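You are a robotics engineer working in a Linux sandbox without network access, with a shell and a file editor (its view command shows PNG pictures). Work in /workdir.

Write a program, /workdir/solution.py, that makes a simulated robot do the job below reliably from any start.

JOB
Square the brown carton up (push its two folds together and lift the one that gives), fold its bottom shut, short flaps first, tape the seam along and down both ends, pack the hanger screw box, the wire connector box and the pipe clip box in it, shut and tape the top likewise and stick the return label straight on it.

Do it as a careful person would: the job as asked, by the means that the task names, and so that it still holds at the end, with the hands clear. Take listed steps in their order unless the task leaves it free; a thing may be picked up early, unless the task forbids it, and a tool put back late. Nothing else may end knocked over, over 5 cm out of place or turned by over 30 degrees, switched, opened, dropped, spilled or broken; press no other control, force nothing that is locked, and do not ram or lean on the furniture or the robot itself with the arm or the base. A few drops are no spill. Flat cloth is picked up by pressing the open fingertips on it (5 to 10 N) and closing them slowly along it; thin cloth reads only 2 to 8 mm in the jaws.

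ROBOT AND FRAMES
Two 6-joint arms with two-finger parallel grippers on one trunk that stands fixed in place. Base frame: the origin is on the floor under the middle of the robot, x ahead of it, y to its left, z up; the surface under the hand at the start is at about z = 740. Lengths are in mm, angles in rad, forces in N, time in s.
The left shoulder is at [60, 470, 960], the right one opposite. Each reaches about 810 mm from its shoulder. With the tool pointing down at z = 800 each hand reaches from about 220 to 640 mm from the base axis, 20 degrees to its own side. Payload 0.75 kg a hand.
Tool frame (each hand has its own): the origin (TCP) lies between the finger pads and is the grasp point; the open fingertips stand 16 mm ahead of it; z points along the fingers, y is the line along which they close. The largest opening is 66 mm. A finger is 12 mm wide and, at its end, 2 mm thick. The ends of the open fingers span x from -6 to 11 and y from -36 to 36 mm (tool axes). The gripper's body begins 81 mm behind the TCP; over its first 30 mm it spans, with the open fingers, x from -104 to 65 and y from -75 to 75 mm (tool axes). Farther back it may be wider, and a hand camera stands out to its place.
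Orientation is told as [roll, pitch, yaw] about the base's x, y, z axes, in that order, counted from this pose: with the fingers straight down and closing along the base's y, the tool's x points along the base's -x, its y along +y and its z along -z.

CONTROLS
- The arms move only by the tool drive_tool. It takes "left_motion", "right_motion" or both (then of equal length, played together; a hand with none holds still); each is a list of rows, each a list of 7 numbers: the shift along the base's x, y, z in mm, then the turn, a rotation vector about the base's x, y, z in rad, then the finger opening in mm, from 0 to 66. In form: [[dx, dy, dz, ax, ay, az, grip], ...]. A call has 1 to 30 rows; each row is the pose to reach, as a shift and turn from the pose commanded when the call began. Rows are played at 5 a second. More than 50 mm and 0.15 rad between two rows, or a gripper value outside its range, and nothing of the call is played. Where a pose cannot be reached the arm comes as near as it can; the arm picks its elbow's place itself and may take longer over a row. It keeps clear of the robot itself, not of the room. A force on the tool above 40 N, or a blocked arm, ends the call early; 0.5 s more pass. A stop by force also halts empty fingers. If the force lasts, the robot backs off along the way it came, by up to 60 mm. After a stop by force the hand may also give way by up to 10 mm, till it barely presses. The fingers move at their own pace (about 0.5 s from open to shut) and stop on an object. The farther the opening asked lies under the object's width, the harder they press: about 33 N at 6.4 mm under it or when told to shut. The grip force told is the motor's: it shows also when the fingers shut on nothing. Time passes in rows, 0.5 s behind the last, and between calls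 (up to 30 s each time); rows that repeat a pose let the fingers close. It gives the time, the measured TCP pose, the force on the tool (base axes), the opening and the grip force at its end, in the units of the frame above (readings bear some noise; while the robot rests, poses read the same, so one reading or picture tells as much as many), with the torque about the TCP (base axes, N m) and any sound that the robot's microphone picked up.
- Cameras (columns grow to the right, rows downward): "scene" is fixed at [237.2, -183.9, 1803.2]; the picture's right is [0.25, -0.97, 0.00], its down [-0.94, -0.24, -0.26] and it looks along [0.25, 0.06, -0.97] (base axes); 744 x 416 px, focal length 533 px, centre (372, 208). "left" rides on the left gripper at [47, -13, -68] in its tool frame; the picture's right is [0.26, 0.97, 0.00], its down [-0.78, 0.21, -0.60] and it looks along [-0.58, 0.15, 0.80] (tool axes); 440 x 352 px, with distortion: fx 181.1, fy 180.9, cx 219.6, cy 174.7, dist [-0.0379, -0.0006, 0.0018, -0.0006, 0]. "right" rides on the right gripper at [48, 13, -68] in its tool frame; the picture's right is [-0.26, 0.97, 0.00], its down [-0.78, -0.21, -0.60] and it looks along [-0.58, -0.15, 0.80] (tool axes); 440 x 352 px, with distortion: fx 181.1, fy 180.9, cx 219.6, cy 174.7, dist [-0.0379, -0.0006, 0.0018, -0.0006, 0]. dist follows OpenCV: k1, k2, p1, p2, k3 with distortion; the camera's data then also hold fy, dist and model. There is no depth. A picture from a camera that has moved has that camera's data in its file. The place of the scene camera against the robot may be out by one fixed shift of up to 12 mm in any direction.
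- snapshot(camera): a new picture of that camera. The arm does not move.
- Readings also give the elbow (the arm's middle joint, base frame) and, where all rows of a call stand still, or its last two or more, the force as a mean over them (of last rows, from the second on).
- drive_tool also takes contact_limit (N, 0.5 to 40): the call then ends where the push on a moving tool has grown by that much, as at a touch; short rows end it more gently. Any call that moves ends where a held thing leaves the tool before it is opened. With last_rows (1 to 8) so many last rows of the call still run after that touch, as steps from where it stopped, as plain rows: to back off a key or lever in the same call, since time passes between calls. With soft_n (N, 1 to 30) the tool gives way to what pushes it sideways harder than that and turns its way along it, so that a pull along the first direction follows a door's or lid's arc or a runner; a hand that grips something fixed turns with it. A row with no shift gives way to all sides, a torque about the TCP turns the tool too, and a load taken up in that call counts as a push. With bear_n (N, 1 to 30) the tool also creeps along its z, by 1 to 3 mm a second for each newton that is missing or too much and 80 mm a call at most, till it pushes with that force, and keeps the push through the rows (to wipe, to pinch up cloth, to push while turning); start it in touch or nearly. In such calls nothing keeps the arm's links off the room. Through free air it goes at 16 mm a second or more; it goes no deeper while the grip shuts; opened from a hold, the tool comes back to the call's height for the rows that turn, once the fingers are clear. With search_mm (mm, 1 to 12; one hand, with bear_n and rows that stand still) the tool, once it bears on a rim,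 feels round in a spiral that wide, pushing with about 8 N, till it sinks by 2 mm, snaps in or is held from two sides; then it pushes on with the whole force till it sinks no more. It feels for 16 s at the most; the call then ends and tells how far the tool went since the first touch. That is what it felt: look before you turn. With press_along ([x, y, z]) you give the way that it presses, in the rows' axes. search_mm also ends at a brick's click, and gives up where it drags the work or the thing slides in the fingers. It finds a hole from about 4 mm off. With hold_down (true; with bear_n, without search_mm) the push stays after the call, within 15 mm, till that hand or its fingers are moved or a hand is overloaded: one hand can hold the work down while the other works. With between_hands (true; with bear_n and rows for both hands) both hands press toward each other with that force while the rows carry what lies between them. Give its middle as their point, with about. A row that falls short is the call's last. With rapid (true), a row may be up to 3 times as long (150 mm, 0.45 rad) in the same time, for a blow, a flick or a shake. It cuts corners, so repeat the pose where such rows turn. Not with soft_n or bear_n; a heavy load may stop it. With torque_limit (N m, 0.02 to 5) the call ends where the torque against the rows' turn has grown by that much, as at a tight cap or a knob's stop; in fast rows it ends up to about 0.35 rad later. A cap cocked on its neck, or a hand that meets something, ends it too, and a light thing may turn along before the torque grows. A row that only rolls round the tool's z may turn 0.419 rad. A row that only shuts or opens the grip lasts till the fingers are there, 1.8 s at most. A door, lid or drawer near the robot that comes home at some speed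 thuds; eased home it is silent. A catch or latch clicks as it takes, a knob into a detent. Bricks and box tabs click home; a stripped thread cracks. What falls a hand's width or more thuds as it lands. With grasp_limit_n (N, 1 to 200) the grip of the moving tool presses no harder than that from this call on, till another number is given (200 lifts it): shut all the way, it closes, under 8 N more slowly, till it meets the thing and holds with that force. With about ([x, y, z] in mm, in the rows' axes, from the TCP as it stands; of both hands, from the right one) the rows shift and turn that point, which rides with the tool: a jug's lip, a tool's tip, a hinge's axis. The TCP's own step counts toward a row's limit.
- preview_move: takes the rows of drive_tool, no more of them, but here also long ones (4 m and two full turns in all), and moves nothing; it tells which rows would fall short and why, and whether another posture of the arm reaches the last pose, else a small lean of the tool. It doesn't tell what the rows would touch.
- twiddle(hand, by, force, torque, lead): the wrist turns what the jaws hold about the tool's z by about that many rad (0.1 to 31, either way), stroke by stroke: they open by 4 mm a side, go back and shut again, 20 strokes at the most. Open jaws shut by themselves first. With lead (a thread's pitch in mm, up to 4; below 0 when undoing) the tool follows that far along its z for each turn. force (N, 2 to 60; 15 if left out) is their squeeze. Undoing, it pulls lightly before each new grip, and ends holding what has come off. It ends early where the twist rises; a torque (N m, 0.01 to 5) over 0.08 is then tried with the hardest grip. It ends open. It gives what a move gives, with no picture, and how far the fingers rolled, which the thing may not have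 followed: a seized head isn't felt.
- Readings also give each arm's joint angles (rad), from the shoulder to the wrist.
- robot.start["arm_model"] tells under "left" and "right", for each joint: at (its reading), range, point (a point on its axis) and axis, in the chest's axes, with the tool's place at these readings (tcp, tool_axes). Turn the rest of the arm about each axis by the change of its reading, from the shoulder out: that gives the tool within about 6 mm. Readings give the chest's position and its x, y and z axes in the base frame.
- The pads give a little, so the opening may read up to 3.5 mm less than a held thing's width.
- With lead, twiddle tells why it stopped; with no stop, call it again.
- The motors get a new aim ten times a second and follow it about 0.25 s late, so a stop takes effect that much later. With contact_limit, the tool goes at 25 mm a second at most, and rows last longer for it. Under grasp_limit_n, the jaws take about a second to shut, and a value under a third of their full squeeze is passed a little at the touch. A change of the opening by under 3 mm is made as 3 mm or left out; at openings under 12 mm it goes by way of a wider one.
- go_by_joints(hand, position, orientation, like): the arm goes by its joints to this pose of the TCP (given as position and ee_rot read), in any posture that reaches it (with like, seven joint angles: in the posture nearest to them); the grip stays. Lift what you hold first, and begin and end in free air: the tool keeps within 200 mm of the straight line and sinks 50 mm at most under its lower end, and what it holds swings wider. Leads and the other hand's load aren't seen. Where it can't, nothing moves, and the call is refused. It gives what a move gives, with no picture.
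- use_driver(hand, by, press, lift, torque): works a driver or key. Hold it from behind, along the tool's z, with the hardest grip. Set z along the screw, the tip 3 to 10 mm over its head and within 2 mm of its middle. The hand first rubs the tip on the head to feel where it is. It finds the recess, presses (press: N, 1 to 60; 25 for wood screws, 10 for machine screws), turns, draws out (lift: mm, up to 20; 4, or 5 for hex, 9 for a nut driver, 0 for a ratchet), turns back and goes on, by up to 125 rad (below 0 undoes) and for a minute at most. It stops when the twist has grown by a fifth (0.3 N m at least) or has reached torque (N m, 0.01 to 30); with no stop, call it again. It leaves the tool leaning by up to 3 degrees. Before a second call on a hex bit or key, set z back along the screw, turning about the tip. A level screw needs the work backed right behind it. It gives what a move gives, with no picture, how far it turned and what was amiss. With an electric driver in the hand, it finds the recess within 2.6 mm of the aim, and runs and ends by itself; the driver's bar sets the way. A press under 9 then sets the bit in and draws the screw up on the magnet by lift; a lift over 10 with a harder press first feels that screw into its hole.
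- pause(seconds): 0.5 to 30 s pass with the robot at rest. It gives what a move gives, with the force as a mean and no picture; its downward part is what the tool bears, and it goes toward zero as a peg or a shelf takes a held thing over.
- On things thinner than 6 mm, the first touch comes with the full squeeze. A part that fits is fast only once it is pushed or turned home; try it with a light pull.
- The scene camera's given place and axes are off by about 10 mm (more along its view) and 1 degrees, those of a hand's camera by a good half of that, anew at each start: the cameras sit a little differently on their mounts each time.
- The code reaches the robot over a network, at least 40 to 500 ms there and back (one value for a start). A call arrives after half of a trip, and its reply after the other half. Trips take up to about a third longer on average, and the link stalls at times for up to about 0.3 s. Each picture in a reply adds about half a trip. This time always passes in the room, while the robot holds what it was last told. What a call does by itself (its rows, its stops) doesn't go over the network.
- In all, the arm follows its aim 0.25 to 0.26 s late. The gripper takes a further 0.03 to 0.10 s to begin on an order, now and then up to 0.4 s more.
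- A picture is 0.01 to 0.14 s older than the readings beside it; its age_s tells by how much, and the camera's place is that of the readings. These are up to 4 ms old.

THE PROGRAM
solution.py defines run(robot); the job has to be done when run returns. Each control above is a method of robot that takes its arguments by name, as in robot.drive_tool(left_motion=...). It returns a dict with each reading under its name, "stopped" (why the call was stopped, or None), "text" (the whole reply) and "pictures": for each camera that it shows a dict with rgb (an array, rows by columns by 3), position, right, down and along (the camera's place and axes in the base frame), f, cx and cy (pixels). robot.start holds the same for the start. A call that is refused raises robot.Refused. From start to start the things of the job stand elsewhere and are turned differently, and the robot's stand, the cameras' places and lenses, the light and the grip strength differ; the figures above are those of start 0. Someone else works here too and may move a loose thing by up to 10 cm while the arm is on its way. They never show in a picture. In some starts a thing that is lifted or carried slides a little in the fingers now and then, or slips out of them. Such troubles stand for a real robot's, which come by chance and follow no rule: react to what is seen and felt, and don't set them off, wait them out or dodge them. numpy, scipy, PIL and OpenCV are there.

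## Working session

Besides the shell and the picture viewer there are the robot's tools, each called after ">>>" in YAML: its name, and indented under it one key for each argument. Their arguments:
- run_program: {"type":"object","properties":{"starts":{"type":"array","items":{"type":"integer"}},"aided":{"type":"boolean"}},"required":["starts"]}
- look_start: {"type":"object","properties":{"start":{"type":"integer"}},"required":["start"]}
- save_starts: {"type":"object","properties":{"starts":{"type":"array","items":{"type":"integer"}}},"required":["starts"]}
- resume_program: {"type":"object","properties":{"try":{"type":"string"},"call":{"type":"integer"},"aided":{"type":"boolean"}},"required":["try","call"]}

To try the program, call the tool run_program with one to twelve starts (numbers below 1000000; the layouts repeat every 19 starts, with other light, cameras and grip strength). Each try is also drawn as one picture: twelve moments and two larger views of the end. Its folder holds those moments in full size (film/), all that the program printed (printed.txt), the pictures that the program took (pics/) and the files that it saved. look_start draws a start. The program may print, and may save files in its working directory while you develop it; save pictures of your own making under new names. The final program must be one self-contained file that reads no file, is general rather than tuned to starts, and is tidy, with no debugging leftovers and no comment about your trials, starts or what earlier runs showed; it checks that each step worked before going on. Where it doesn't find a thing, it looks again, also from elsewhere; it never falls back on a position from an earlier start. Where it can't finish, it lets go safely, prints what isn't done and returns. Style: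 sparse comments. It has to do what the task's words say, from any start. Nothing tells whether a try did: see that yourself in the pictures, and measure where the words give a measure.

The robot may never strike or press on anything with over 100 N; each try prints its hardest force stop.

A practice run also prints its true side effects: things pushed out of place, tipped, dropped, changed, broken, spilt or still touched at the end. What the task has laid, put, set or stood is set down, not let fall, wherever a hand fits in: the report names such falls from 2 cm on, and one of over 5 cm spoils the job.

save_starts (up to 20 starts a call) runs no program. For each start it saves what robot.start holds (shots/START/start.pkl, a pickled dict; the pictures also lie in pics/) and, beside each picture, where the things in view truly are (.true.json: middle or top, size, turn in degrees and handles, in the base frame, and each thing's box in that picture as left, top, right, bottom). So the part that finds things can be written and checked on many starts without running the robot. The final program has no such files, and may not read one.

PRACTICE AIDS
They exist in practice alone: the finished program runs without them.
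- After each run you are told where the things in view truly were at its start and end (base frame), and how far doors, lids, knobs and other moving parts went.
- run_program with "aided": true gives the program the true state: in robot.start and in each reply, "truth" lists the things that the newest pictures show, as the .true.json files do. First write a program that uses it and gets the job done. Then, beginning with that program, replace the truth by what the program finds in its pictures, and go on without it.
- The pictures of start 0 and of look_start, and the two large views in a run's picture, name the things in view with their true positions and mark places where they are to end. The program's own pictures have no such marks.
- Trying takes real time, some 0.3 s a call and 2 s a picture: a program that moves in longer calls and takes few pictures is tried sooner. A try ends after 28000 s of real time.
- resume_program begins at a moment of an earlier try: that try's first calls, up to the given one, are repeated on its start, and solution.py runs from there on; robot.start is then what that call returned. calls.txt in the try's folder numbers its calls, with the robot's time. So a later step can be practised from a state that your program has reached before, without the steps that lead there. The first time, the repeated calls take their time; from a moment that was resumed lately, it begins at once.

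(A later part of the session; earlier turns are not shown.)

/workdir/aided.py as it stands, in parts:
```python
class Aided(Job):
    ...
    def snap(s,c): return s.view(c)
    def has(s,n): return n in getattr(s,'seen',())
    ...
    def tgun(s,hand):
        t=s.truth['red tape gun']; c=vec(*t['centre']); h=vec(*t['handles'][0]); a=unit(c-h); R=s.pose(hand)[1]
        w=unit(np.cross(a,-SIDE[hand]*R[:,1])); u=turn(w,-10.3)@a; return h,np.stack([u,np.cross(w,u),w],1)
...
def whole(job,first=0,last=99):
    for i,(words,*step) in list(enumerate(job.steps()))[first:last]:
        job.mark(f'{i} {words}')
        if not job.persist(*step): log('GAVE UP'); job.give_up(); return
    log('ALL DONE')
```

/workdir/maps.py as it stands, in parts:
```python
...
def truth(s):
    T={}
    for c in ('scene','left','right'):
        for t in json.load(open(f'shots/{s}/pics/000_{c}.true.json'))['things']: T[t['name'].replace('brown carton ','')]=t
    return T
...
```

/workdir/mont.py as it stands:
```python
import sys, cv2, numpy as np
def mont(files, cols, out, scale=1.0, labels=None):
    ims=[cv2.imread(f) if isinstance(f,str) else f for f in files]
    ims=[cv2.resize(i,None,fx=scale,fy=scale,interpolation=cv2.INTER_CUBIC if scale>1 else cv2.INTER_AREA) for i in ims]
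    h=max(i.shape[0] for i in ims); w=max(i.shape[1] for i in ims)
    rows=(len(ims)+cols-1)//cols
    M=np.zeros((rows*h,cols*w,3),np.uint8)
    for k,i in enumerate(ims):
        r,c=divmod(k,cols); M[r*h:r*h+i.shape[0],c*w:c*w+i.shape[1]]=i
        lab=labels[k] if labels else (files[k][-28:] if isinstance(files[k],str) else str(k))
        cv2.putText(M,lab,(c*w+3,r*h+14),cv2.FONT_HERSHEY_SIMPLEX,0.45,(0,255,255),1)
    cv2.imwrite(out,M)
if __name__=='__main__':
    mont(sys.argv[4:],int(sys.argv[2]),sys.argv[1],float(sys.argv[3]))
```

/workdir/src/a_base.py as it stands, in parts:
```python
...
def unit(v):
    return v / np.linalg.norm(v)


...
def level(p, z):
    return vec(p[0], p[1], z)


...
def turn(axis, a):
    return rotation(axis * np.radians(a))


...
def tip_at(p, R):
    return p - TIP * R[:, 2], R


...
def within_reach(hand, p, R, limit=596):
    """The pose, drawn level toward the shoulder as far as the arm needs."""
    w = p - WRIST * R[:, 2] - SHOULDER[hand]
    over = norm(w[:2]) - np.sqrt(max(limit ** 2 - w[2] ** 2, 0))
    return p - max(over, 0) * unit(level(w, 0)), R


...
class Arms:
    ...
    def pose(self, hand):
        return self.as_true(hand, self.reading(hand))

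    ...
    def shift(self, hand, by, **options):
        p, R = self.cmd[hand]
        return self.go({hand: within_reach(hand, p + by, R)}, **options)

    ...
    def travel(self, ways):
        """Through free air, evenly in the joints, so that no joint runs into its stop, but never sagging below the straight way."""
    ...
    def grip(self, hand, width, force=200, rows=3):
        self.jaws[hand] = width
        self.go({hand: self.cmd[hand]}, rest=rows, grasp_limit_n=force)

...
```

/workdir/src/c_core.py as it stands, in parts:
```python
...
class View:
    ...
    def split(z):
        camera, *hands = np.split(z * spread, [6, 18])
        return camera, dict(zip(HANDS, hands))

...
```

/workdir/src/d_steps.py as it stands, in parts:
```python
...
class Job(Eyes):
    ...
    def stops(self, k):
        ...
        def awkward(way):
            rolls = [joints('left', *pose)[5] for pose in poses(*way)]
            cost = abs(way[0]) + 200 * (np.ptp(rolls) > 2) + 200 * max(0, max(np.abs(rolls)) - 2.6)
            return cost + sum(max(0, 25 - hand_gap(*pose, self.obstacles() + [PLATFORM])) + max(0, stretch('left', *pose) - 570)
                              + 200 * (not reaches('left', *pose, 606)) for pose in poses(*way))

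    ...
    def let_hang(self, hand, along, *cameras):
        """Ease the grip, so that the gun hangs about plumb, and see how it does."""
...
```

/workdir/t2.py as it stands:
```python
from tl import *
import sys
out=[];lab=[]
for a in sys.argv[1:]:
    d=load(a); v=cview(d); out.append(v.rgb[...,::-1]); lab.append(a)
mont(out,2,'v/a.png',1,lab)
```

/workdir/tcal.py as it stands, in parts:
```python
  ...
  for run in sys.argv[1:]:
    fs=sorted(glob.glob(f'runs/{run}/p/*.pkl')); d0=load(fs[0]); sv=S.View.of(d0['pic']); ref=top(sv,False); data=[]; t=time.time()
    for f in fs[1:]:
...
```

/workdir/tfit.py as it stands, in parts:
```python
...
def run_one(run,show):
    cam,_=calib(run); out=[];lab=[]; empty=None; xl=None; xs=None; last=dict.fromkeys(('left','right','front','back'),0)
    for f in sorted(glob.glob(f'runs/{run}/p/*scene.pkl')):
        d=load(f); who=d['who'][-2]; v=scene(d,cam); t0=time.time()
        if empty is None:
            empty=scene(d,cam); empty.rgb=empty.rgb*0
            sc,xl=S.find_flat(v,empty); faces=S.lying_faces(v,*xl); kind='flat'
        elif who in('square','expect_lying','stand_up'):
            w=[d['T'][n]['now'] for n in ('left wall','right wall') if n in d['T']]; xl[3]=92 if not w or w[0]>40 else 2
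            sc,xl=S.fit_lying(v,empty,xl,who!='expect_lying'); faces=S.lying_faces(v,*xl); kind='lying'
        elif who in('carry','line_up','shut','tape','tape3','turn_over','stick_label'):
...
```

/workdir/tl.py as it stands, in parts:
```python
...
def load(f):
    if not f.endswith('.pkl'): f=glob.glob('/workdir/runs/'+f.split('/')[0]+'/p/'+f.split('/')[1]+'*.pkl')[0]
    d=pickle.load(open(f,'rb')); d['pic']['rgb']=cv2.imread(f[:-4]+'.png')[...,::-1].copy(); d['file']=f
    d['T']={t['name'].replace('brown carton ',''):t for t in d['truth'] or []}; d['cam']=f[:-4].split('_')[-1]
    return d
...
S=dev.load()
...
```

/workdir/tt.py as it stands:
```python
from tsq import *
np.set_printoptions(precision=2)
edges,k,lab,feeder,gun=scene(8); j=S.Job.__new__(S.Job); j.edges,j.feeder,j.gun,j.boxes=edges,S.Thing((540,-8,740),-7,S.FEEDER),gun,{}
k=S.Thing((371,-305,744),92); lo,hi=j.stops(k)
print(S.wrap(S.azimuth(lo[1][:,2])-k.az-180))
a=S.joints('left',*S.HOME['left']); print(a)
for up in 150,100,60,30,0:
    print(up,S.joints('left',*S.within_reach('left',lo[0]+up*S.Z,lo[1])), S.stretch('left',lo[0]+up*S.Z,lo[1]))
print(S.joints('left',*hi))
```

```bash
cd /workdir; sed -i 's/200 \* (np.ptp(rolls) > 2)/200 * (np.ptp(rolls) > 3.2)/' src/d_steps.py; python3 tt.py | tail -3; cat > cfg.py <<'EOF'
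exec(open('/workdir/aided.py').read())
def main(s):
    if s.stepname.startswith('1'): whole(s,1,2)
    else: whole(s,0,2)
EOF
sed -n 735,1070p src/d_steps.py
```

```text
30 [-1.07  1.05  0.99 -0.51  0.38 -0.9 ] 558.6898874798504
0 [-1.07  1.11  0.97 -0.57  0.34 -0.84] 561.5006806853679
[-1.04  1.01  1.26 -2.37  0.37  0.95]
            self.gun = find_gun(self.view('right')) or self.see_gun()
            if norm(self.gun.c - gun.c) < 25 and abs(self.gun.az - gun.az) < 15:
                return self.gun
        raise Failed('the tape gun keeps moving')

    def grip_gun(self, along):
        self.land('right', self.gun.at(along, 17, 42), aim(self.gun.az, 0))
        self.grip('right', 0)
        if not self.holds('right'):
            raise Failed('the fingers missed the tape gun')

    def take_gun(self):
        """Lift the gun by its handle and let it swing down under the fingertips."""
        left = self.gun
        gun = self.hover_over_gun()
        if not self.gun_place or (norm(gun.c - left.c) > 30 and not self.gun_lost):
            self.gun_place = gun
        self.grip_gun(-100)
        self.load['right'], self.gun_lost = 'tape gun', True
        p, R = gun.at(-100, 17, 42), aim(gun.az, 0)
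        self.go({'right': [(p + a * gun.e + b * Z, R) for a, b in ((20, 100), (70, 200), (50, 320))]}, step=20)
        self.check_load()
        self.go({'right': within_reach('right', level(p + 30 * gun.e, TABLE + 360), aim(gun.az, LEAN['right'] + 3))})
        self.let_hang('right', LEVER['right'] - ROLLER_AT[0])

    def let_hang(self, hand, along, *cameras):
        """Ease the grip, so that the gun hangs about plumb, and see how it does."""
        self.check_load()
        self.grip(hand, 0, 10, 8)
        self.grip(hand, 0, 200, 5)
        self.check_load()
        down = self.pose(hand)[1].T @ -Z
        self.held = vec(np.degrees(np.arctan2(down[0], down[2])), along, 0, 0)
        self.see_held_gun(hand, hand, 'scene', *cameras)

    def gun_pose(self, hand, place, slope):
        """Tool pose for a place (along, across, up) of the roller; along and the handle point to the hand's side."""
        k = self.carton
        lean = np.degrees(np.arctan2(self.nose[0], self.nose[2] - TIP))
        if hand == 'left' and slope > 25:
            lean = min(lean, 18)
        R = turn(k.f, SIDE[hand] * (slope - 90)) @ aim(k.az - 90, lean)
        return within_reach(hand, k.at(SIDE[hand] * place[0], *place[1:]) - R @ self.nose, R)

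    def roller(self, hand, pose=None):
        p, R = pose or self.pose(hand)
        return self.carton.local(p + R @ self.nose) * (SIDE[hand], 1, 1)

    def lay_strip(self, hand):
        """From the middle of the seam to the hand's own end and down that wall."""
        k, off = self.carton, np.zeros(3)

        def roll(*stations, step=8):
            self.sounds.clear()
            self.go({hand: [self.gun_pose(hand, off + (along, 0, up), slope) for along, up, slope in stations]}, step=step)
            self.gst((stations[-1], self.sounds), hand)
            self.check_load()
            return 'rip' in ' '.join(self.sounds)

        def hover(along, up, slope):
            for _ in range(3):
                self.see_held_gun(hand, 'scene')
                miss = (along, 0, up) - self.roller(hand)
                if abs(miss[1]) < 5 and norm(miss) < 10:
                    break
                off[:] = self.roller(hand, self.cmd[hand]) - self.roller(hand)
                roll((along, up, slope), step=14)
            log('off', off, self.nose)

        roll((120, 160, 45), (-12, 150, 18), step=28)
        hover(-12, 100, 18)
        up = next((up for up in range(60, 5, -10) if roll((-12, up, 18))), None)
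        if up is None:
            raise Failed('the tape does not take')
        up, deepest = up - 21, up - 33
        roll((-12, up, 18))
        for along, slope in (20, 18), (52, 18), (84, 16), (114, 14):
            if not roll((along, up, slope), step=10):
                up = max(deepest, up - 6)
            off[1] -= .5 * self.roller(hand)[1]
        roll((152, up, 9), step=5)
        # Off the edge the roller drops, and against the wall it swerves away from the robot.
        off[1] -= self.roller(hand)[1] + 5
        up += 30 - self.roller(hand)[2]
        self.press(HANDS[hand == 'left'], 24, tries=1, hold_down=True)
        roll((141, up, 4))
        inward = -SIDE[hand] * k.e
        self.press(hand, 4, inward, tries=1)
        self.gst(((0,), self.sounds), hand)
        for height in 46, 28, 10:
            self.sounds.clear()
            _, across, up = self.roller(hand)
            self.shift(hand, (height - up) * Z - .6 * across * k.f, step=6, bear_n=4, press_along=list(inward))
            self.gst(((height,), self.sounds), hand)
        along, off[1], up = self.roller(hand, self.cmd[hand]) - off * (1, 0, 1)
        roll((along - 6, up + 10, 30), (along - 12, up + 25, 60), step=14)
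        roll((190, 70, 65), (245, 140, 70), step=20)

    def pass_gun(self, giver, taker):
        """Hand the hanging gun over above the carton."""
        tips = {h: vec(270, -110, self.carton.c[2] + 105 + LEVER[h]) for h in HANDS}
        R = {'left': aim(-90, 80), 'right': aim(90, LEAN['right'] + 3)}
        back = R[taker][:, 2] * -1
        self.jaws[taker] = 66
        self.travel({giver: tip_at(tips[giver] + 30 * Z, R[giver]),
                     taker: tip_at(tips[taker] + 60 * back + SIDE[taker] * 130 * Y, R[taker])})
        self.settle({giver: tip_at(tips[giver], R[giver])}, 5)
        self.let_hang(giver, self.held[1], *{'right'} - {giver})
        for _ in range(3):
            origin, axes = hanging_gun(giver, self.pose(giver), *self.held)
            goal = origin + (ROLLER_AT[0] - LEVER[taker]) * axes[:, 0] - (6 if taker == 'left' else 3) * back
            self.shift(taker, goal + 50 * back - self.tip(taker), step=20)
            self.settle({taker: tip_at(goal + 45 * back, R[taker])}, 2.5)
            self.shift(taker, goal - self.tip(taker), step=10)
            self.settle({taker: tip_at(goal, R[taker])}, 3)
            self.grip(taker, 0)
            self.gpose(taker)
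            if 18 < self.opening(taker) < 27:
                break
            self.grip(taker, 66)
            self.shift(taker, 60 * back, step=20)
            self.see_held_gun(giver, 'right', 'scene')
        else:
            raise Failed('the tape gun could not be handed over')
        self.grip(giver, 66)
        self.load, self.held[1] = {taker: 'tape gun'}, LEVER[taker] - ROLLER_AT[0]
        self.shift(giver, -50 * R[giver][:, 2] + SIDE[giver] * 90 * Y, step=20)
        self.gpose(taker)
        self.check_load()

    def hold_carton(self, hand):
        k = self.carton
        self.jaws[hand] = 66
        p, R = tip_at(k.at(SIDE[hand] * 85, 0, 56), aim(k.az + 90 + 90 * SIDE[hand], 45))
        self.travel({hand: (p + 80 * Z + SIDE[hand] * 30 * k.e, R)})
        self.land(hand, p + 14 * Z, R)
        self.press(hand, 12, hold_down=True)

    def let_go(self, hand):
        self.sync(hand)
        self.shift(hand, 90 * Z + SIDE[hand] * 90 * self.carton.e)

    def put_gun_back(self):
        """Set the gun's head down, lower its handle toward the robot and push it straight."""
        if 'left' in self.load:
            self.pass_gun('left', 'right')
            self.home('left')
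        self.mark('back')
        gun = self.gun = self.gun_place
        self.let_hang('right', self.held[1])
        radius = ROLLER_AT[0] + self.held[1] + 4
        head = gun.at(145, 17, 29)

        def at(slope, lean):
            return within_reach('right', *tip_at(head + radius * (sin(slope) * Z - cos(slope) * gun.e), aim(gun.az, lean)))

        p, R = at(66, 55)
        self.travel({'right': [(level(p, self.cmd['right'][0][2]), aim(gun.az, 28)), (p + 90 * Z, R)]})
        self.go({'right': (p + 15 * Z, R)}, step=10)
        self.grip('right', 0, 15, 4)
        self.go({'right': [at(52, 35), at(38, 15), at(24, 0), at(10, 0)]}, step=14)
        self.shift('right', at(0, 0)[0] - 3 * Z - self.pose('right')[0], step=6)
        self.grip('right', 56)
        self.load = {}
        self.shift('right', 120 * Z)
        self.slide_gun(gun)
        self.gun_lost = False

    def slide_gun(self, place):
        for again in True, True, False:
            gun = self.hover_over_gun()
            log('   gun off by', gun.c - place.c, gun.az - place.az)
            if not again or (norm(gun.c - place.c) < 22 and abs(gun.az - place.az) < 12):
                break
            self.grip_gun(-55)
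            self.go({'right': (place.at(-55, 17, 55), aim(place.az, 0))}, step=10, swing=.06)
            self.settle({'right': (place.at(-55, 17, 44), aim(place.az, 0))}, 4)
            self.grip('right', 56)
            self.shift('right', 120 * Z)

    def tape(self, bare):
        """Each hand tapes its half of the seam while the other holds the carton; the left one does so already."""
        self.take_gun()
        self.gpose('right')
        if 'right' in bare:
            self.see_standing()
            self.go({'right': self.gun_pose('right', (330, 0, 60), 75)})
            self.mark('strip1')
            self.lay_strip('right')
            self.mark('pass1')
            self.let_go('left')
        if 'left' in bare:
            self.pass_gun('right', 'left')
            self.travel({'left': tip_at(vec(320, 220, self.carton.c[2] + 105 + LEVER['left']), aim(0, LEAN['left'])), 'right': HOME['right']})
            self.let_hang('left', self.held[1])
            self.gpose('left')
            self.mark('strip2')
            self.see_standing('front', 'back')
            if min(self.flaps.values()) < 70:
                raise Failed('the tape does not hold the flaps')
            self.hold_carton('right')
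            self.lay_strip('left')
            self.mark('pass2')
            self.let_go('right')
        else:
            self.home('left')
        self.put_gun_back()
        self.home()

    # ---- the label

    def take_label(self, hand, skew, roll):
        self.jaws[hand] = 30
        p, R = label_grip(self.label, skew, roll, 40)
        self.travel({hand: [(p + 140 * Z, R), (p + 12 * Z, R)]})
        self.settle({hand: (p, R)}, 2, 3)
        label = find_label(self.view('scene'), self.on_table)
        if not label or norm(label.c - self.label.c) > 12:
            raise Failed('the label was moved')
        p, R = label_grip(label, skew, roll)
        self.shift(hand, p - self.pose(hand)[0], step=8)
        self.settle({hand: (p, R)}, 2.5, 1)
        self.grip(hand, 0)
        p, R = self.cmd[hand]
        self.go({hand: [(p - 30 * label.e + 20 * Z, R), (p - 40 * label.e + 125 * Z, R)]}, step=12)
        return turn(Z, -label.az) @ R

    def lay_label(self, hand, grasp):
        """Lower the label's free end on the carton, where the other hand pins it, and slip the fingers out."""
        k, s, other = self.carton, SIDE[hand], HANDS[hand == 'left']
        az, off = k.az + 90 + 90 * s, np.zeros(3)
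        R = turn(Z, az) @ grasp

        def tips(e, up):
            return within_reach(hand, *tip_at(k.at(s * e, LABEL_PLACE, TOP_FACE + up) - off, R))

        self.travel({hand: tips(25, 100)})
        seen = self.see_standing()
        if norm(seen.c - k.c) > 10 or abs(seen.az - k.az) > 3:
            k, az, R = seen, az + seen.az - k.az, turn(Z, seen.az - k.az) @ R
            self.go({hand: tips(25, 100)})
        self.carton = k
        for _ in range(3):
            self.settle({hand: tips(25, 78)}, 2.5)
            self.lab('hover')
            held = fit_held_label(self.view('scene'), self.tip(hand), az)
            if held is None:
                raise Failed('the label is not in the fingers')
            off = held[1] * heading(az - 90)
            if abs(held[2]) < 2.5:
                break
            R = turn(Z, -held[2]) @ R
            self.go({hand: (self.cmd[hand][0] + tips(25, 78)[0] - self.pose(hand)[0], turn(Z, -held[2]) @ self.cmd[hand][1])})
        for e, up in (26, 45), (34, 25), (40, 10):
            self.shift(hand, tips(e, up)[0] - self.pose(hand)[0], step=8)
            self.lab(up)
        self.jaws[other] = 40
        p, Q = tip_at(k.at(-s * 5, LABEL_PLACE, TOP_FACE), aim(k.az + 90 - 90 * s, 35))
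        self.travel({other: (p + 90 * Z - s * 40 * k.e, Q)})
        self.land(other, p + 14 * Z, Q)
        self.press(other, 8, hold_down=True)
        self.lab('pressed')
        self.grip(hand, 14)
        self.shift(hand, -45 * R[:, 2], step=6)
        self.lab('drawn')
        self.shift(hand, 100 * Z + s * 50 * k.e)
        self.sync(other)
        self.shift(other, 90 * Z)
        self.home()

    def dab_label(self, label):
        """Press the label on all over; wiping would drag the carton along."""
        k = self.carton
        hand = 'right' if k.c[1] < 80 else 'left'
        self.jaws[hand] = 50
        R = aim(k.az + 90 + 90 * SIDE[hand], 30)
        spots = [tip_at(k.at(*label.at(SIDE[hand] * e)), R)[0] for e in (44, 22, 0, -22, -44)]
        self.travel({hand: (spots[0] + 70 * Z, R)})
        self.land(hand, spots[0] + 20 * Z, R)
        for p in spots:
            self.shift(hand, level(p - self.pose(hand)[0], 0), step=12)
            self.press(hand, 7, tries=3)
            self.lab('dab')
            self.sync(hand)
            self.shift(hand, 28 * Z, step=14)
        self.withdraw(**{hand: 80 * Z})

    def stick_label(self):
        k = self.see_standing()
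        if not (self.label_taken and find_stuck_label(self.view('scene'), k)):
            self.see_label()
            self.home()
            _, hand, skew, roll, place = plan_label(self.label, self.obstacles(), self.edges, k)
            log(hand, skew, roll, place.c, place.az)
            if norm(level(place.c - k.c, 0)) > 15:
                self.slide(place)
            self.mark('take')
            grasp = self.take_label(hand, skew, roll)
            self.label_taken = True
            self.mark('lay')
            self.see_standing()
            self.lay_label(hand, grasp)
        k = self.see_standing()
        label = find_stuck_label(self.view('scene'), k)
        if not label:
            raise Failed('the label is not on the carton')
        self.dab_label(label)
        label = find_stuck_label(self.view('scene'), self.see_standing())
        if not label:
            raise Failed('the label came off')
        log('label at', label.c, label.az)
        self.lab('end')
        if abs(label.az) > 8:
            print(f'The label is {abs(label.az):.0f} degrees askew.')

    def steps(self):
        return [('clear the table', self.clear_table), ('square the carton up', self.stand_up), ('shut and tape its bottom', self.seal),
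                ('turn it over', self.turn_over), ('open its top', self.spread_flap),
                *[(f'pack the {name}', self.pack_box, name) for name in PACKING],
                ('shut and tape its top', self.seal), ('stick the label on', self.stick_label)]
```

```bash
cd /workdir; sed -n 726,736p src/d_steps.py; for s in 20 24; do echo "--- $s"; grep -n "gun is not" runs/119_start$s/log.txt | head -2; n=$(grep -n "gun is not" runs/119_start$s/log.txt | tail -6 | head -1 | cut -d: -f1); sed -n $((n-14)),$((n+1))p runs/119_start$s/log.txt | cut -c1-170; grep "gun off by\|edges" runs/119_start$s/log.txt; done; grep -n "def find_gun" -A42 src/c_core.py
```

```text
    # ---- taping

    def hover_over_gun(self):
        """Bring the open fingers over the handle, which the hand's camera finds from close by."""
        for _ in range(3):
            gun = self.gun
            self.jaws['right'] = 56
            self.travel({'right': (gun.at(-100, 17, 160), aim(gun.az, 0))})
            self.gun = find_gun(self.view('right')) or self.see_gun()
            if norm(self.gun.c - gun.c) < 25 and abs(self.gun.az - gun.az) < 15:
--- 20
407:Trouble: the tape gun is not to be seen.
646:Trouble: the tape gun is not to be seen.
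#539 L(428,78,860) lag(-5,-6,36) F(0,1,8) g66 bear10
#540 L(429,78,860) lag(-6,-6,0) F(-1,3,12) g65 bear10
#541 R(371,-50,933) lag(3,0,26) F(9,10,-2) g36
#542 R(291,-468,1076) lag(-2,-3,14) F(8,-0,4) g36
  standing (424,-1,793) 84 moved (2,0) err (-3,-0,0) l91/90 r95/90 f*92/90 b*89/90 [87.8]
== tape @call 544 pics 84 clock 998 real 1477 cpu 72
#545 R(446,-573,898) lag(6,-5,2) F(-9,3,-0) g56
   share 0.00 [ -30. -314.   42.]
#547 R(343,-641,1034) lag(-5,1,6) F(8,-5,2) g66
   share 0.00 [ -30. -314.   42.]
#549 R(342,-500,1038) lag(-2,0,2) F(8,-2,4) g66
   share 0.00 [ -30. -314.   42.]
#551 R(335,-778,1032) lag(4,-2,7) F(-6,8,-5) g66
   share 0.00 [ -30. -314.   42.]
Trouble: the tape gun is not to be seen.

  edges (278,450) carton (451,-161,744) 75 label (610,88,815) 13 gun (549,-559,740) 1 ['(337,87)', '(508,234)', '(495,111)']
--- 24
815:Trouble: the tape gun is not to be seen.
862:Trouble: the tape gun is not to be seen.
#668 R(569,-616,978) lag(10,10,33) F(2,-2,6) g22
#669 R(568,-616,973) lag(11,10,40) F(-1,0,0) g8 !!stopped in row 4 (right hand): the held thing left the tool; the comma
#670 R(458,-629,836) lag(2,-0,-10) F(2,0,4) g0
#671 R(450,-629,782) lag(-0,-2,-9) F(3,-1,5) g0
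#672 R(450,-629,781) lag(-0,-2,-8) F(-0,0,1) g55
#673 R(444,-628,885) lag(5,-3,8) F(-0,-0,-7) g55
#674 R(442,-629,893) lag(5,-2,7) F(1,1,-7) g55
   share 0.00 [ -30. -314.   42.]
#676 R(343,-642,1042) lag(-4,0,-2) F(8,-5,3) g66
   share 0.00 [ -30. -314.   42.]
#678 R(344,-503,1046) lag(-4,5,-5) F(8,-1,4) g66
   share 0.00 [ -30. -314.   42.]
#680 R(338,-779,1042) lag(1,-4,-2) F(-6,8,-5) g66
   share 0.00 [ -30. -314.   42.]
Trouble: the tape gun is not to be seen.

  edges (326,452) carton (515,-166,744) 90 label (616,77,815) 1 gun (542,-596,740) 11 ['(395,161)', '(500,224)', '(507,91)']
   gun off by [ 2.8 -3.   0. ] 3.6
477:def find_gun(view):
478-    share, x = search(view, lambda view, *x: gun_faces(view, *lying_gun(*x)), vec(420, -620, TABLE + 50), 900, range(-60, 61, 6),
479-                      lambda p: p[..., 1] < -300)
480-    return Thing(Thing((x[0], x[1], TABLE), x[2]).at(93, -17), x[2], GUN) if share > .4 else None
481-
482-
483-def taped(views, k, side):
484-    """Whether tape runs from the seam's middle down one end: there the card's colour changes in one picture at least."""
485-    top = [(e, TOP_FACE) for e in range(0, 116, 10)]
486-    track = top + [(LENGTH / 2 + CARD, TOP_FACE - down) for down in range(14, 45, 10)]
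487-    points = np.array([[k.at(side * e, f, z) for f in (-42, -35, -15, -8, 8, 15, 35, 42)] for e, z in track])
488-    change = np.zeros(len(track))
489-    for view in views:
490-        tones = view.sample(view.tones().transpose(1, 2, 0).copy(), points)
491-        left, on, right = np.median(tones[:, :2], 1), np.median(tones[:, 2:6], 1), np.median(tones[:, 6:], 1)
492-        shows = (tones[..., 0].min(1) > 3.3) & ((np.arange(len(track)) < len(top)) | (side * k.local(view.eye)[0] > 200))
493-        seen = np.min([np.linalg.norm((on - beside) * (.5, 1, 1), axis=1) for beside in (left, right)], 0)
494-        log('   tape', side, np.rint(100 * seen * shows).astype(int))
495-        change = np.maximum(change, shows * seen)
496-    bare = change < .09
497-    return not np.any(bare[1:] & bare[:-1])
498-
499-
500-def find_edges(scene):
501-    """The table's near edge (x) and left edge (y)."""
502-    points, (light, red, yellow) = ground(), scene.tones(1.)
503-    wood = scene.sample(np.float32((red + yellow > .16) & (light > np.percentile(light, 85) - .6)), points)
504-    x, y = points[0, :, 0], points[:, 0, 1]
505-    edge = x[np.argmax(wood[(y > -150) & (y < 200)].mean(0) > .4)]
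506-    bare = (wood[:, (x > edge + 15) & (x < edge + 280)].mean(1) < .35) & (y > 150)
507-    return edge, y[np.argmax(bare)] if bare.any() else y[-1]
508-
509-
510-def hanging_gun(hand, pose, lean, along, across, aside):
511-    """The gun's frame in a hand: it swings between the fingertips by lean, and its handle's middle lies off them."""
512-    p, R = pose
513-    u, v = sin(lean) * R[:, 0] + cos(lean) * R[:, 2], -SIDE[hand] * R[:, 1]
514-    axes = np.stack([u, v, np.cross(u, v)], 1)
515-    return p + TIP * R[:, 2] + axes @ vec(along, across, aside), axes
516-
517-
518-def fit_hanging(views, hand, pose, guess):
519-    middle = hanging_gun(hand, pose, *guess)
```

```bash
cd /workdir; sed -n 385,412p runs/119_start20/log.txt | cut -c1-190; echo ----; sed -n 785,803p runs/119_start24/log.txt | cut -c1-190; grep -n "!!" runs/119_start*/log.txt | grep "held thing" | cut -c1-140
```

```text
#333 L(270,-91,1189) lag(4,15,65) F(1,-3,-4) g66
#334 L(272,52,1212) lag(2,11,50) F(6,-7,3) g66
#335 L(288,457,1047) lag(2,11,42) F(8,-1,2) g66
== back @call 336 pics 54 clock 634 real 973 cpu 50
#337 R(275,-131,1220) lag(1,6,41) F(5,6,2) g22
#338 R(275,-131,1220) lag(1,6,41) F(4,4,4) g22
   held share 0.49 [29.4 -0.7  3.1  3. ]
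#341 R(582,-587,1025) lag(6,12,57) F(15,-6,-4) g22
#342 R(583,-585,980) lag(6,10,26) F(2,-1,8) g22
#343 R(582,-582,972) lag(5,7,34) F(3,0,2) g0 !!stopped in row 3 (right hand): the held thing left the tool; the comma
#344 R(467,-578,834) lag(-0,-1,-10) F(3,-0,4) g0
#345 R(462,-577,780) lag(1,0,-7) F(3,-1,4) g0
#346 R(462,-577,780) lag(0,0,-7) F(-1,-0,1) g56
#347 R(458,-576,886) lag(3,-1,8) F(0,1,-6) g56
#348 R(454,-577,897) lag(-3,-0,3) F(11,-3,-3) g56
   share 0.00 [ -30. -314.   42.]
#350 R(343,-641,1043) lag(-4,1,-2) F(8,-5,2) g66
   share 0.00 [ -30. -314.   42.]
#352 R(341,-501,1044) lag(-0,2,-3) F(7,-2,5) g66
   share 0.00 [ -30. -314.   42.]
#354 R(336,-780,1041) lag(2,-1,-1) F(-6,8,-5) g66
   share 0.00 [ -30. -314.   42.]
Trouble: the tape gun is not to be seen.

#356 L(287,470,1084) lag(1,-0,-0) F(-2,-0,-0) g66 R(335,-782,1042) lag(-4,2,-1) F(-1,1,-2) g66
#357 L(290,470,1086) lag(0,0,4) F(0,-0,-2) g66 R(297,-473,1096) lag(-7,4,-6) F(7,-0,5) g66
  standing (409,-42,875) 96 moved (2,-5) err ? l97 r103 f*88 b*90 []
excess 46.8 (395,-60,875) 90
----
#649 L(270,-93,1100) lag(6,14,67) F(4,-5,-7) g22
   held share 0.34 [101.6 -22.8   6.1  -7.4]
#653 R(263,-160,1184) lag(7,14,42) F(-6,-7,-7) g66
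#654 R(268,-151,1176) lag(5,8,42) F(7,8,8) g66
#655 R(263,-153,1178) lag(7,6,41) F(6,8,8) g66
#656 R(264,-138,1141) lag(8,10,38) F(4,4,6) g66
#657 R(263,-136,1139) lag(9,12,37) F(1,-2,3) g66
#658 R(264,-136,1138) lag(8,12,38) F(-0,-3,2) g22
#659 L(268,-93,1108) lag(9,14,60) F(1,-3,-5) g66
#660 L(270,45,1132) lag(4,15,45) F(6,-7,1) g66
#661 L(281,458,1053) lag(0,5,31) F(7,0,4) g66
== back @call 662 pics 105 clock 1270 real 1819 cpu 79
#663 R(264,-136,1133) lag(8,11,42) F(-2,-3,-1) g22
#664 R(264,-136,1133) lag(8,11,42) F(-3,-3,0) g22
   held share 0.56 [25.1  6.5  1.2 -3. ]
#667 R(571,-617,1028) lag(10,7,60) F(15,-7,-3) g22
#668 R(569,-616,978) lag(10,10,33) F(2,-2,6) g22
#669 R(568,-616,973) lag(11,10,40) F(-1,0,0) g8 !!stopped in row 4 (right hand): the held thing left the tool; the comma
#670 R(458,-629,836) lag(2,-0,-10) F(2,0,4) g0
runs/119_start20/log.txt:394:#343 R(582,-582,972) lag(5,7,34) F(3,0,2) g0 !!stopped in row 3 (right hand): the held thing left the tool; the
runs/119_start24/log.txt:802:#669 R(568,-616,973) lag(11,10,40) F(-1,0,0) g8 !!stopped in row 4 (right hand): the held thing left the tool; 
```

View /workdir/runs/119_start20/film.png

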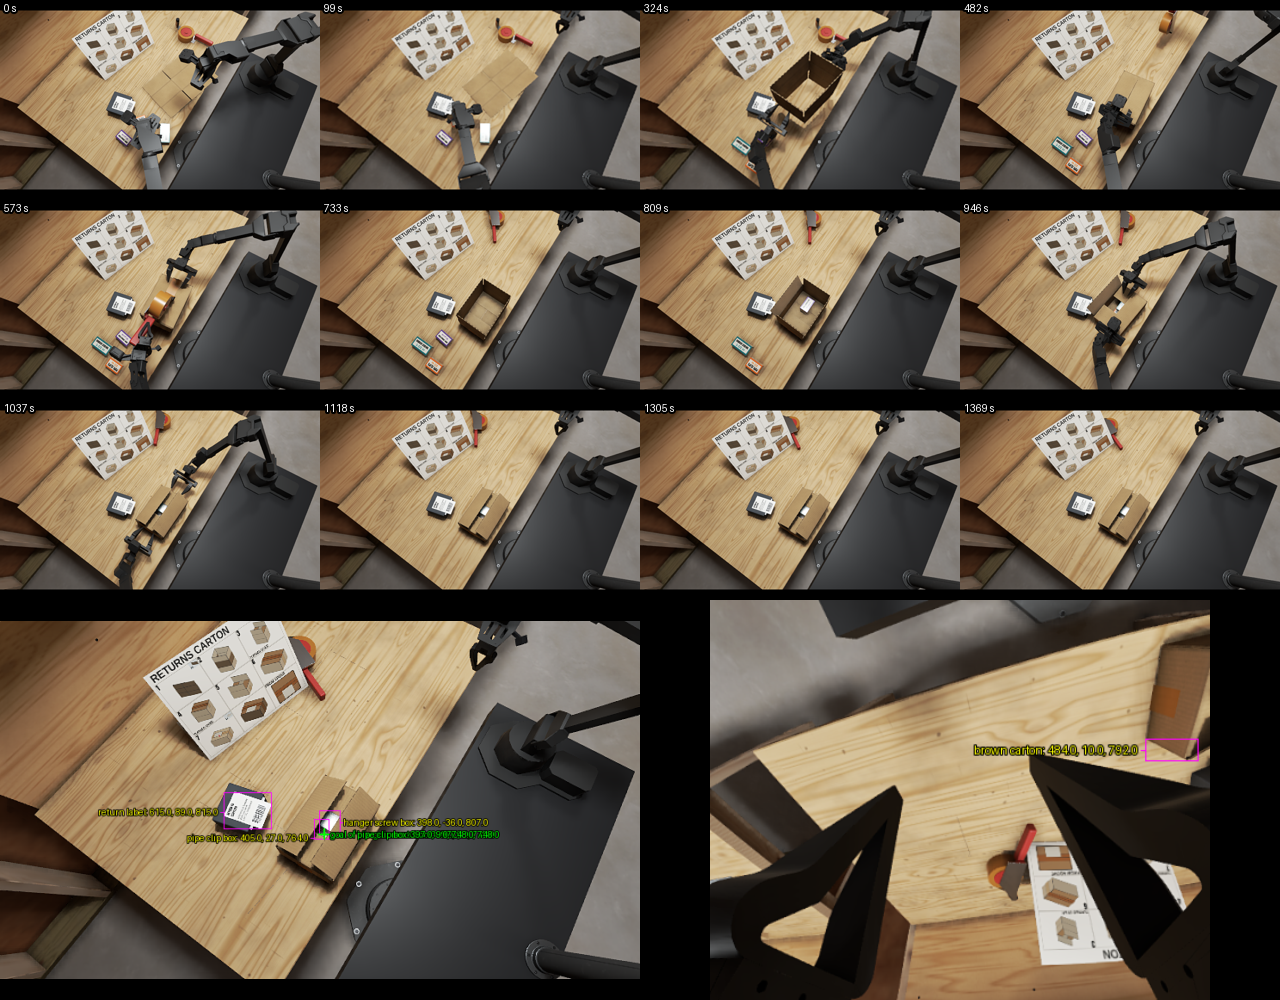

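```bash
cd /workdir; cat > cfg.py <<'EOF'
exec(open('/workdir/aided.py').read())
def tg(s,tag):
    s.snap('right')
    if not s.has('red tape gun'): s.snap('scene')
    if s.has('red tape gun'):
        o,A=s.tgun('right'); R=s.pose('right')[1]; t=s.truth['red tape gun']
        log('   ',tag,'slope %.0f'%np.degrees(np.arctan2(-A[2,0],A[0,0])),'rel %.0f'%np.degrees(np.arctan2(A[:,0]@R[:,0],A[:,0]@R[:,2])),'off',I((o-s.tip('right'))@A),'roller',I(o+A@ROLLER_AT),'centre',t['centre'],'tilt',t.get('tilt'),'yaw',t['yaw'])
def main(s):
    gun = s.gun = s.gun_place
    tg(s,'start')
    s.let_hang('right', s.held[1])
    tg(s,'hung')
    radius = ROLLER_AT[0] + s.held[1] + 4
    head = gun.at(145, 17, 29)
    log(radius,head,ROLLER_AT)
    def at(slope, lean):
        return within_reach('right', *tip_at(head + radius * (sin(slope) * Z - cos(slope) * gun.e), aim(gun.az, lean)))
    p, R = at(66, 55)
    s.travel({'right': [(level(p, s.cmd['right'][0][2]), aim(gun.az, 28)), (p + 90 * Z, R)]}); tg(s,'above')
    s.go({'right': (p + 15 * Z, R)}, step=10); tg(s,'down')
    for a in (52, 35), (38, 15), (24, 0), (10, 0):
        s.go({'right': at(*a)}, step=14); tg(s,a)
    s.shift('right', at(0, 0)[0] - 3 * Z - s.pose('right')[0], step=6); tg(s,'flat')
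    s.grip('right', 56); tg(s,'open')
    s.shift('right', 120 * Z); tg(s,'up')
EOF
```

```text
(no output)
```

>>> resume_program:
  try: "119_start20"
  call: 336
  aided: true

```text
start 20: the program ran to its end; ended at 662 s after 24 calls; force stops 1, the hardest at 40 N; side effects: none; picture: runs/123_start20/film.png
truly, at the start (base frame, mm): brown carton middle [456.0, -156.0, 742.0], turned -105.0 degrees; hanger screw box middle [340.0, 88.0, 760.0], turned 122.0 degrees; brown carton inside top [413.0, -145.0, 828.0], turned -105.0 degrees; wire connector box middle [513.0, 234.0, 760.0], turned -6.0 degrees; pipe clip box middle [499.0, 110.0, 758.0], turned -128.0 degrees; return label middle [615.0, 89.0, 815.0], turned -76.0 degrees; brown carton left bottom flap middle [378.0, -99.0, 749.0], turned to 0.0 degrees (shut 90.0, open 0.0); brown carton front bottom flap middle [365.0, -132.0, 742.0], turned to 0.0 degrees (shut 90.0, open 0.0); label feeder middle [640.0, 95.0, 777.0], turned -76.0 degrees; brown carton back bottom flap middle [322.0, -296.0, 752.0], turned to 0.0 degrees (shut 90.0, open 0.0); brown carton left wall middle [465.0, -122.0, 749.0], turned to 2.0 degrees (shut 90.0, open 0.0); brown carton back wall middle [413.0, -320.0, 752.0], turned to 178.0 degrees (shut 90.0, open 0.0); brown carton left top flap middle [552.0, -145.0, 749.0], turned to 0.0 degrees (shut 90.0, open 0.0); brown carton front top flap middle [547.0, -180.0, 742.0], turned to 0.0 degrees (shut 90.0, open 0.0); brown carton back top flap middle [504.0, -344.0, 752.0], turned to 0.0 degrees (shut 90.0, open 0.0)
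truly, at the end (base frame, mm): brown carton middle [325.0, -55.0, 876.0], turned -84.0 degrees; hanger screw box middle [589.0, 335.0, 760.0], turned -180.0 degrees; brown carton inside top [412.0, -45.0, 921.0], turned -84.0 degrees; wire connector box middle [513.0, 234.0, 760.0], turned -6.0 degrees; pipe clip box middle [471.0, 378.0, 758.0], turned 1.0 degrees; return label middle [615.0, 89.0, 815.0], turned -76.0 degrees; red tape gun middle [701.0, -592.0, 767.0], turned -56.0 degrees
truly, parts that move: brown carton left bottom flap turns from 90 (shut) to 0 (open) degrees: 0 at the start, 0 to 163 on the way, 93.9 at the end; brown carton front bottom flap turns from 90 (shut) to 0 (open) degrees: 0 at the start, -1.4 to 90.4 on the way, 90.4 at the end; brown carton back bottom flap turns from 90 (shut) to 0 (open) degrees: 0 at the start, -0.5 to 90.5 on the way, 90.4 at the end; brown carton left wall turns from 90 (shut) to 0 (open) degrees: 2 at the start, 2 to 135 on the way, 91.9 at the end; brown carton back wall turns from 90 (shut) to 0 (open) degrees: 178 at the start, 45 to 178 on the way, 88.1 at the end; brown carton left top flap turns from 90 (shut) to 0 (open) degrees: 0 at the start, 0 to 19.3 on the way, 6.5 at the end; brown carton front top flap turns from 90 (shut) to 0 (open) degrees: 0 at the start, -4.2 to 2.5 on the way, 0.4 at the end; brown carton back top flap turns from 90 (shut) to 0 (open) degrees: 0 at the start, -13.1 to 2.2 on the way, 0.9 at the end
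```

```bash
cd /workdir; cat runs/123_start20/log.txt | cut -c1-200; python3 t2.py 123_start20/0337 123_start20/0344 123_start20/0346 123_start20/0348 2>&1 | tail -1; ls runs/123_start20/p | grep png | tr '\n' ' '
```

```text
    start slope 90 rel 22 off (-9,0,16) roller (306,-87,987) centre [258.0, -99.0, 1123.0] tilt 84 yaw 89.0
#338 R(275,-131,1220) lag(1,5,41) F(5,5,3) g22
#339 R(275,-131,1220) lag(1,5,41) F(5,5,4) g22
   held share 0.48 [29.9  1.3  3.3  3.3]
    hung slope 91 rel 36 off (-7,0,15) roller (303,-143,982) centre [257.0, -122.0, 1118.0] tilt 99 yaw -92.0
235.3 [ 695.9 -573.2  769. ] [230. -31.   0.]
#343 R(581,-586,1027) lag(7,11,56) F(16,-5,-3) g22
    above slope 78 rel 36 off (-9,-2,16) roller (659,-612,804) centre [626.0, -567.0, 937.0] tilt 78 yaw 5.0
#345 R(582,-584,981) lag(6,10,27) F(2,-2,8) g22
    down slope 77 rel 39 off (-8,-2,16) roller (660,-620,760) centre [627.0, -569.0, 891.0] tilt 77 yaw -6.0
#347 R(553,-582,947) lag(-11,5,20) F(4,-0,1) g0 !!stopped in row 4 (right hand): the held thing left the tool; the comma
    (52, 35) slope -5 rel -65 off (-55,69,-196) roller (687,-736,758) centre [701.0, -592.0, 767.0] tilt 176 yaw -56.0
#349 R(504,-578,931) lag(2,1,-2) F(-11,3,-2) g0
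    (38, 15) slope -9 rel -84 off (-42,141,-178) roller (685,-736,764) centre [701.0, -592.0, 767.0] tilt 176 yaw -56.0
#351 R(480,-578,884) lag(1,1,-3) F(-9,2,-1) g0
    (24, 0) slope -9 rel -98 off (-34,177,-134) roller (685,-736,765) centre [701.0, -592.0, 767.0] tilt 176 yaw -56.0
#353 R(466,-575,834) lag(-1,-2,-8) F(1,0,4) g0
    (10, 0) slope -10 rel -98 off (-27,198,-85) roller (685,-736,765) centre [701.0, -592.0, 767.0] tilt 176 yaw -56.0
#355 R(462,-579,783) lag(-3,-0,-9) F(2,-1,4) g0
    flat slope -10 rel -97 off (-28,210,-35) roller (685,-736,766) centre [701.0, -592.0, 767.0] tilt 176 yaw -56.0
#357 R(462,-578,783) lag(-3,-1,-8) F(-1,0,-0) g56
    open slope -10 rel -97 off (-27,210,-35) roller (685,-736,765) centre [701.0, -592.0, 767.0] tilt 176 yaw -56.0
#359 R(453,-576,887) lag(5,-3,8) F(-1,0,-7) g56
    up slope -9 rel -100 off (-26,202,-143) roller (685,-736,764) centre [701.0, -592.0, 767.0] tilt 176 yaw -56.0
== end @call 360 pics 67 clock 662 real 36 cpu 2
0337_right.png 0340_right.png 0341_scene.png 0342_right.png 0344_right.png 0346_right.png 0348_right.png 0350_right.png 0352_right.png 0354_right.png 0356_right.png 0358_right.png 0360_right.png 
```

```bash
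cd /workdir; python3 t2.py 123_start20/0337 123_start20/0342 123_start20/0344 123_start20/0346; grep -h "gun right true\|gun left true" runs/11*_start*/log.txt | head -40
```

```text
(no output)
```

View /workdir/v/a.png

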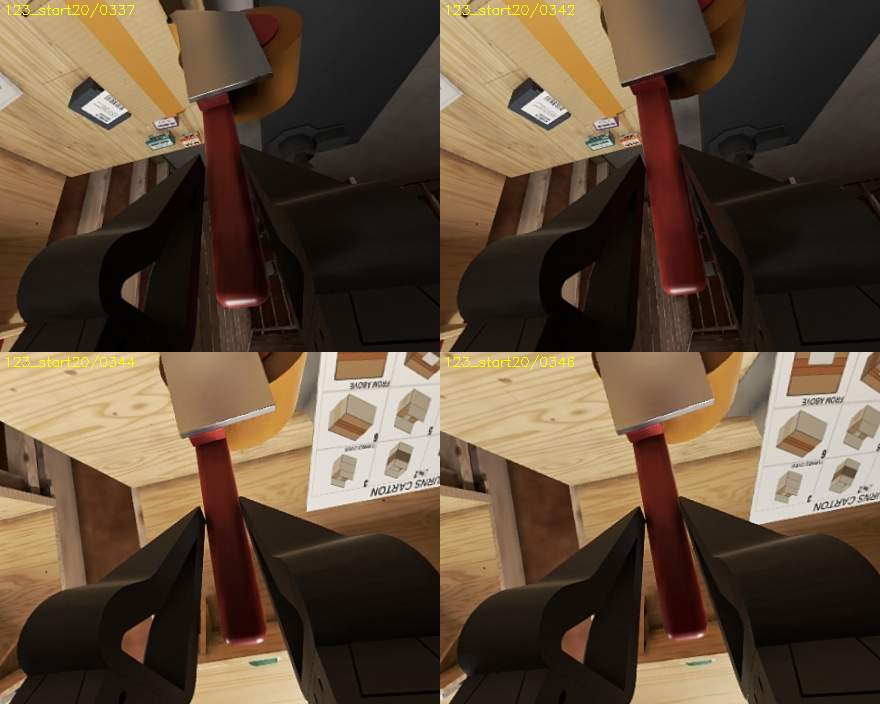

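```bash
cd /workdir; grep -n "def fit_hanging" -A14 src/c_core.py; grep -n "def gun_faces" -B8 -A22 src/c_core.py; cat > tdepth.py <<'EOF'
from tl import *
import sys
for run in sorted(glob.glob(f'/workdir/runs/{sys.argv[1]}_start*')):
    txt=run.split('/')[-1]; last=None
    for f in sorted(glob.glob(run+'/p/*.pkl')):
        d=pickle.load(open(f,'rb'))
        if 'let_hang' not in d['who'] or f.endswith('scene.pkl'): continue
        hand=f[:-4].split('_')[-1]; T={t['name']:t for t in d['truth'] or []}
        if 'red tape gun' not in T or d['jaws'][hand]!=0: continue
        t=T['red tape gun']; c=np.array(t['centre']); h=np.array(t['handles'][0]); a=S.unit(c-h); p,R=d['pose'][hand]
        w=S.unit(np.cross(a,-S.SIDE[hand]*R[:,1])); u=S.turn(w,-10.3)@a; A=np.stack([u,np.cross(w,u),w],1); off=(h-p-16*R[:,2])@A
        who=d['who'][d['who'].index('let_hang')-1]
        txt+=f" {who[:4]}{hand[0].upper()}{off[0]:.0f},{off[2]:.0f}"
    print(txt)
EOF
python3 tdepth.py 119
```

```text
518:def fit_hanging(views, hand, pose, guess):
519-    middle = hanging_gun(hand, pose, *guess)
520-    views = [paint_view(view.facing(middle[0] + 100 * middle[1][:, 0], 480, 1.8)) for view in views]
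521-
522-    def score(x):
523-        frame = hanging_gun(hand, pose, *x)
524-        return sum(view.score(gun_faces(view, *frame)) for view in views) - 12 * np.sum(((x - guess) / (8, 5, 5, 4)) ** 2)
525-
526-    x = max((maximise(score, guess + (d, 0, 0, 0), (5, 5, 5, 3), 10, 24) for d in (-14, 0, 14)), key=lambda fit: fit[0])[1]
527-    share = max(view.share(gun_faces(view, *hanging_gun(hand, pose, *x))) for view in views)
528-    log('   held share', '%.2f' % share, x)
529-    return x if share > .1 else None
258-
259-
260-# The gun's frame lies in the middle of its handle: along it, toward the roll's side, along the roll's axle.
261-HANDLE = np.array(list(itertools.product((-62, 62), (-11, 11), (-15, 15))), float)
262-ROLL, HUB, ROLLER = drum(123, 23, 53, -25, 25), drum(123, 23, 37, 0), drum(230, -31, 13, -28, 28)
263-ROLLER_AT = vec(230, -31, 0)
264-
265-
266:def gun_faces(view, origin, axes):
267-    eye = (view.eye - origin) @ axes
268-    roll = [(ROLL, AMBER, True)] + [(HUB + 26 * np.sign(eye[2]) * Z, RED, True)] * int(abs(eye[2]) > 40)
269-    parts = sorted([[(HANDLE, RED, True)], roll, [(ROLLER, GREY, False)]], key=lambda part: -norm(part[0][0].mean(0) - eye))
270-    return [(origin + corners @ axes.T, code, outlined) for part in parts for corners, code, outlined in part]
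271-
272-
273-def lying_gun(x, y, az):
274-    return vec(x, y, TABLE + 29), turn(Z, az)
275-
276-
277-# ---------------------------------------------------------------- calibration
278-
279-def ground(z=TABLE, grain=2.):
280-    x, y = np.meshgrid(np.arange(150, 760, grain), np.arange(-880, 540, grain))
281-    return np.dstack([x, y, np.full_like(x, z)])
282-
283-
284-def wood_grain(view, points):
285-    """The pattern of the table as seen from above, and where it shows well."""
286-    light, red, yellow = view.tones(1.)
287-    wood = np.float32((red > 0) & (red + yellow > .15) & (red + yellow < 1.1) & (light > np.percentile(light, 90) - 1.3))
288-    d, top = points - view.eye, view.sample(light, points)
119_start19 takeR3,-11 passR4,-10 tapeL-37,6 passL-28,-0 put_R-0,5 takeR2,-12 passR3,-10 tapeL-39,7 passL-30,-1 put_R-2,7
119_start20 takeR3,-10 passR5,-8 tapeL-45,1 passL-34,5 put_R-8,15
119_start21
119_start22 takeR3,-9 passR5,-6 tapeL-43,7 passL-32,2 put_R1,6
119_start23
119_start24 takeR4,-3 passR6,-8 tapeL-40,10 passL-28,5 put_R-6,11 takeR4,-2 passR6,-8 tapeL-42,4 passL-28,-1 put_R-1,12
119_start25 takeR1,7 passR-4,-6 tapeL-42,4 passL-34,-2 put_R2,-2 takeR2,4 passR-1,-7 tapeL-39,6 passL-33,-0 put_R-4,-1
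119_start26
119_start28 takeR-1,-16 passR-1,-16 tapeL-44,2 passL-37,-4 put_R2,-2 takeR2,-13 passR1,-13 tapeL-43,3 passL-37,-2 put_R2,-4
119_start32 takeR4,4 passR6,-8 tapeL-42,5 passL-30,-1 put_R2,-6 takeR5,3 passR7,-9 tapeL-44,2 passL-33,-5 put_R1,-6
119_start33
119_start35 takeR2,-26 passR3,-15 tapeL-44,5 passL-27,-5 put_R-4,-2 takeR3,-22 passR6,-12 tapeL-43,4 passL-31,-3 put_R-5,-1
```

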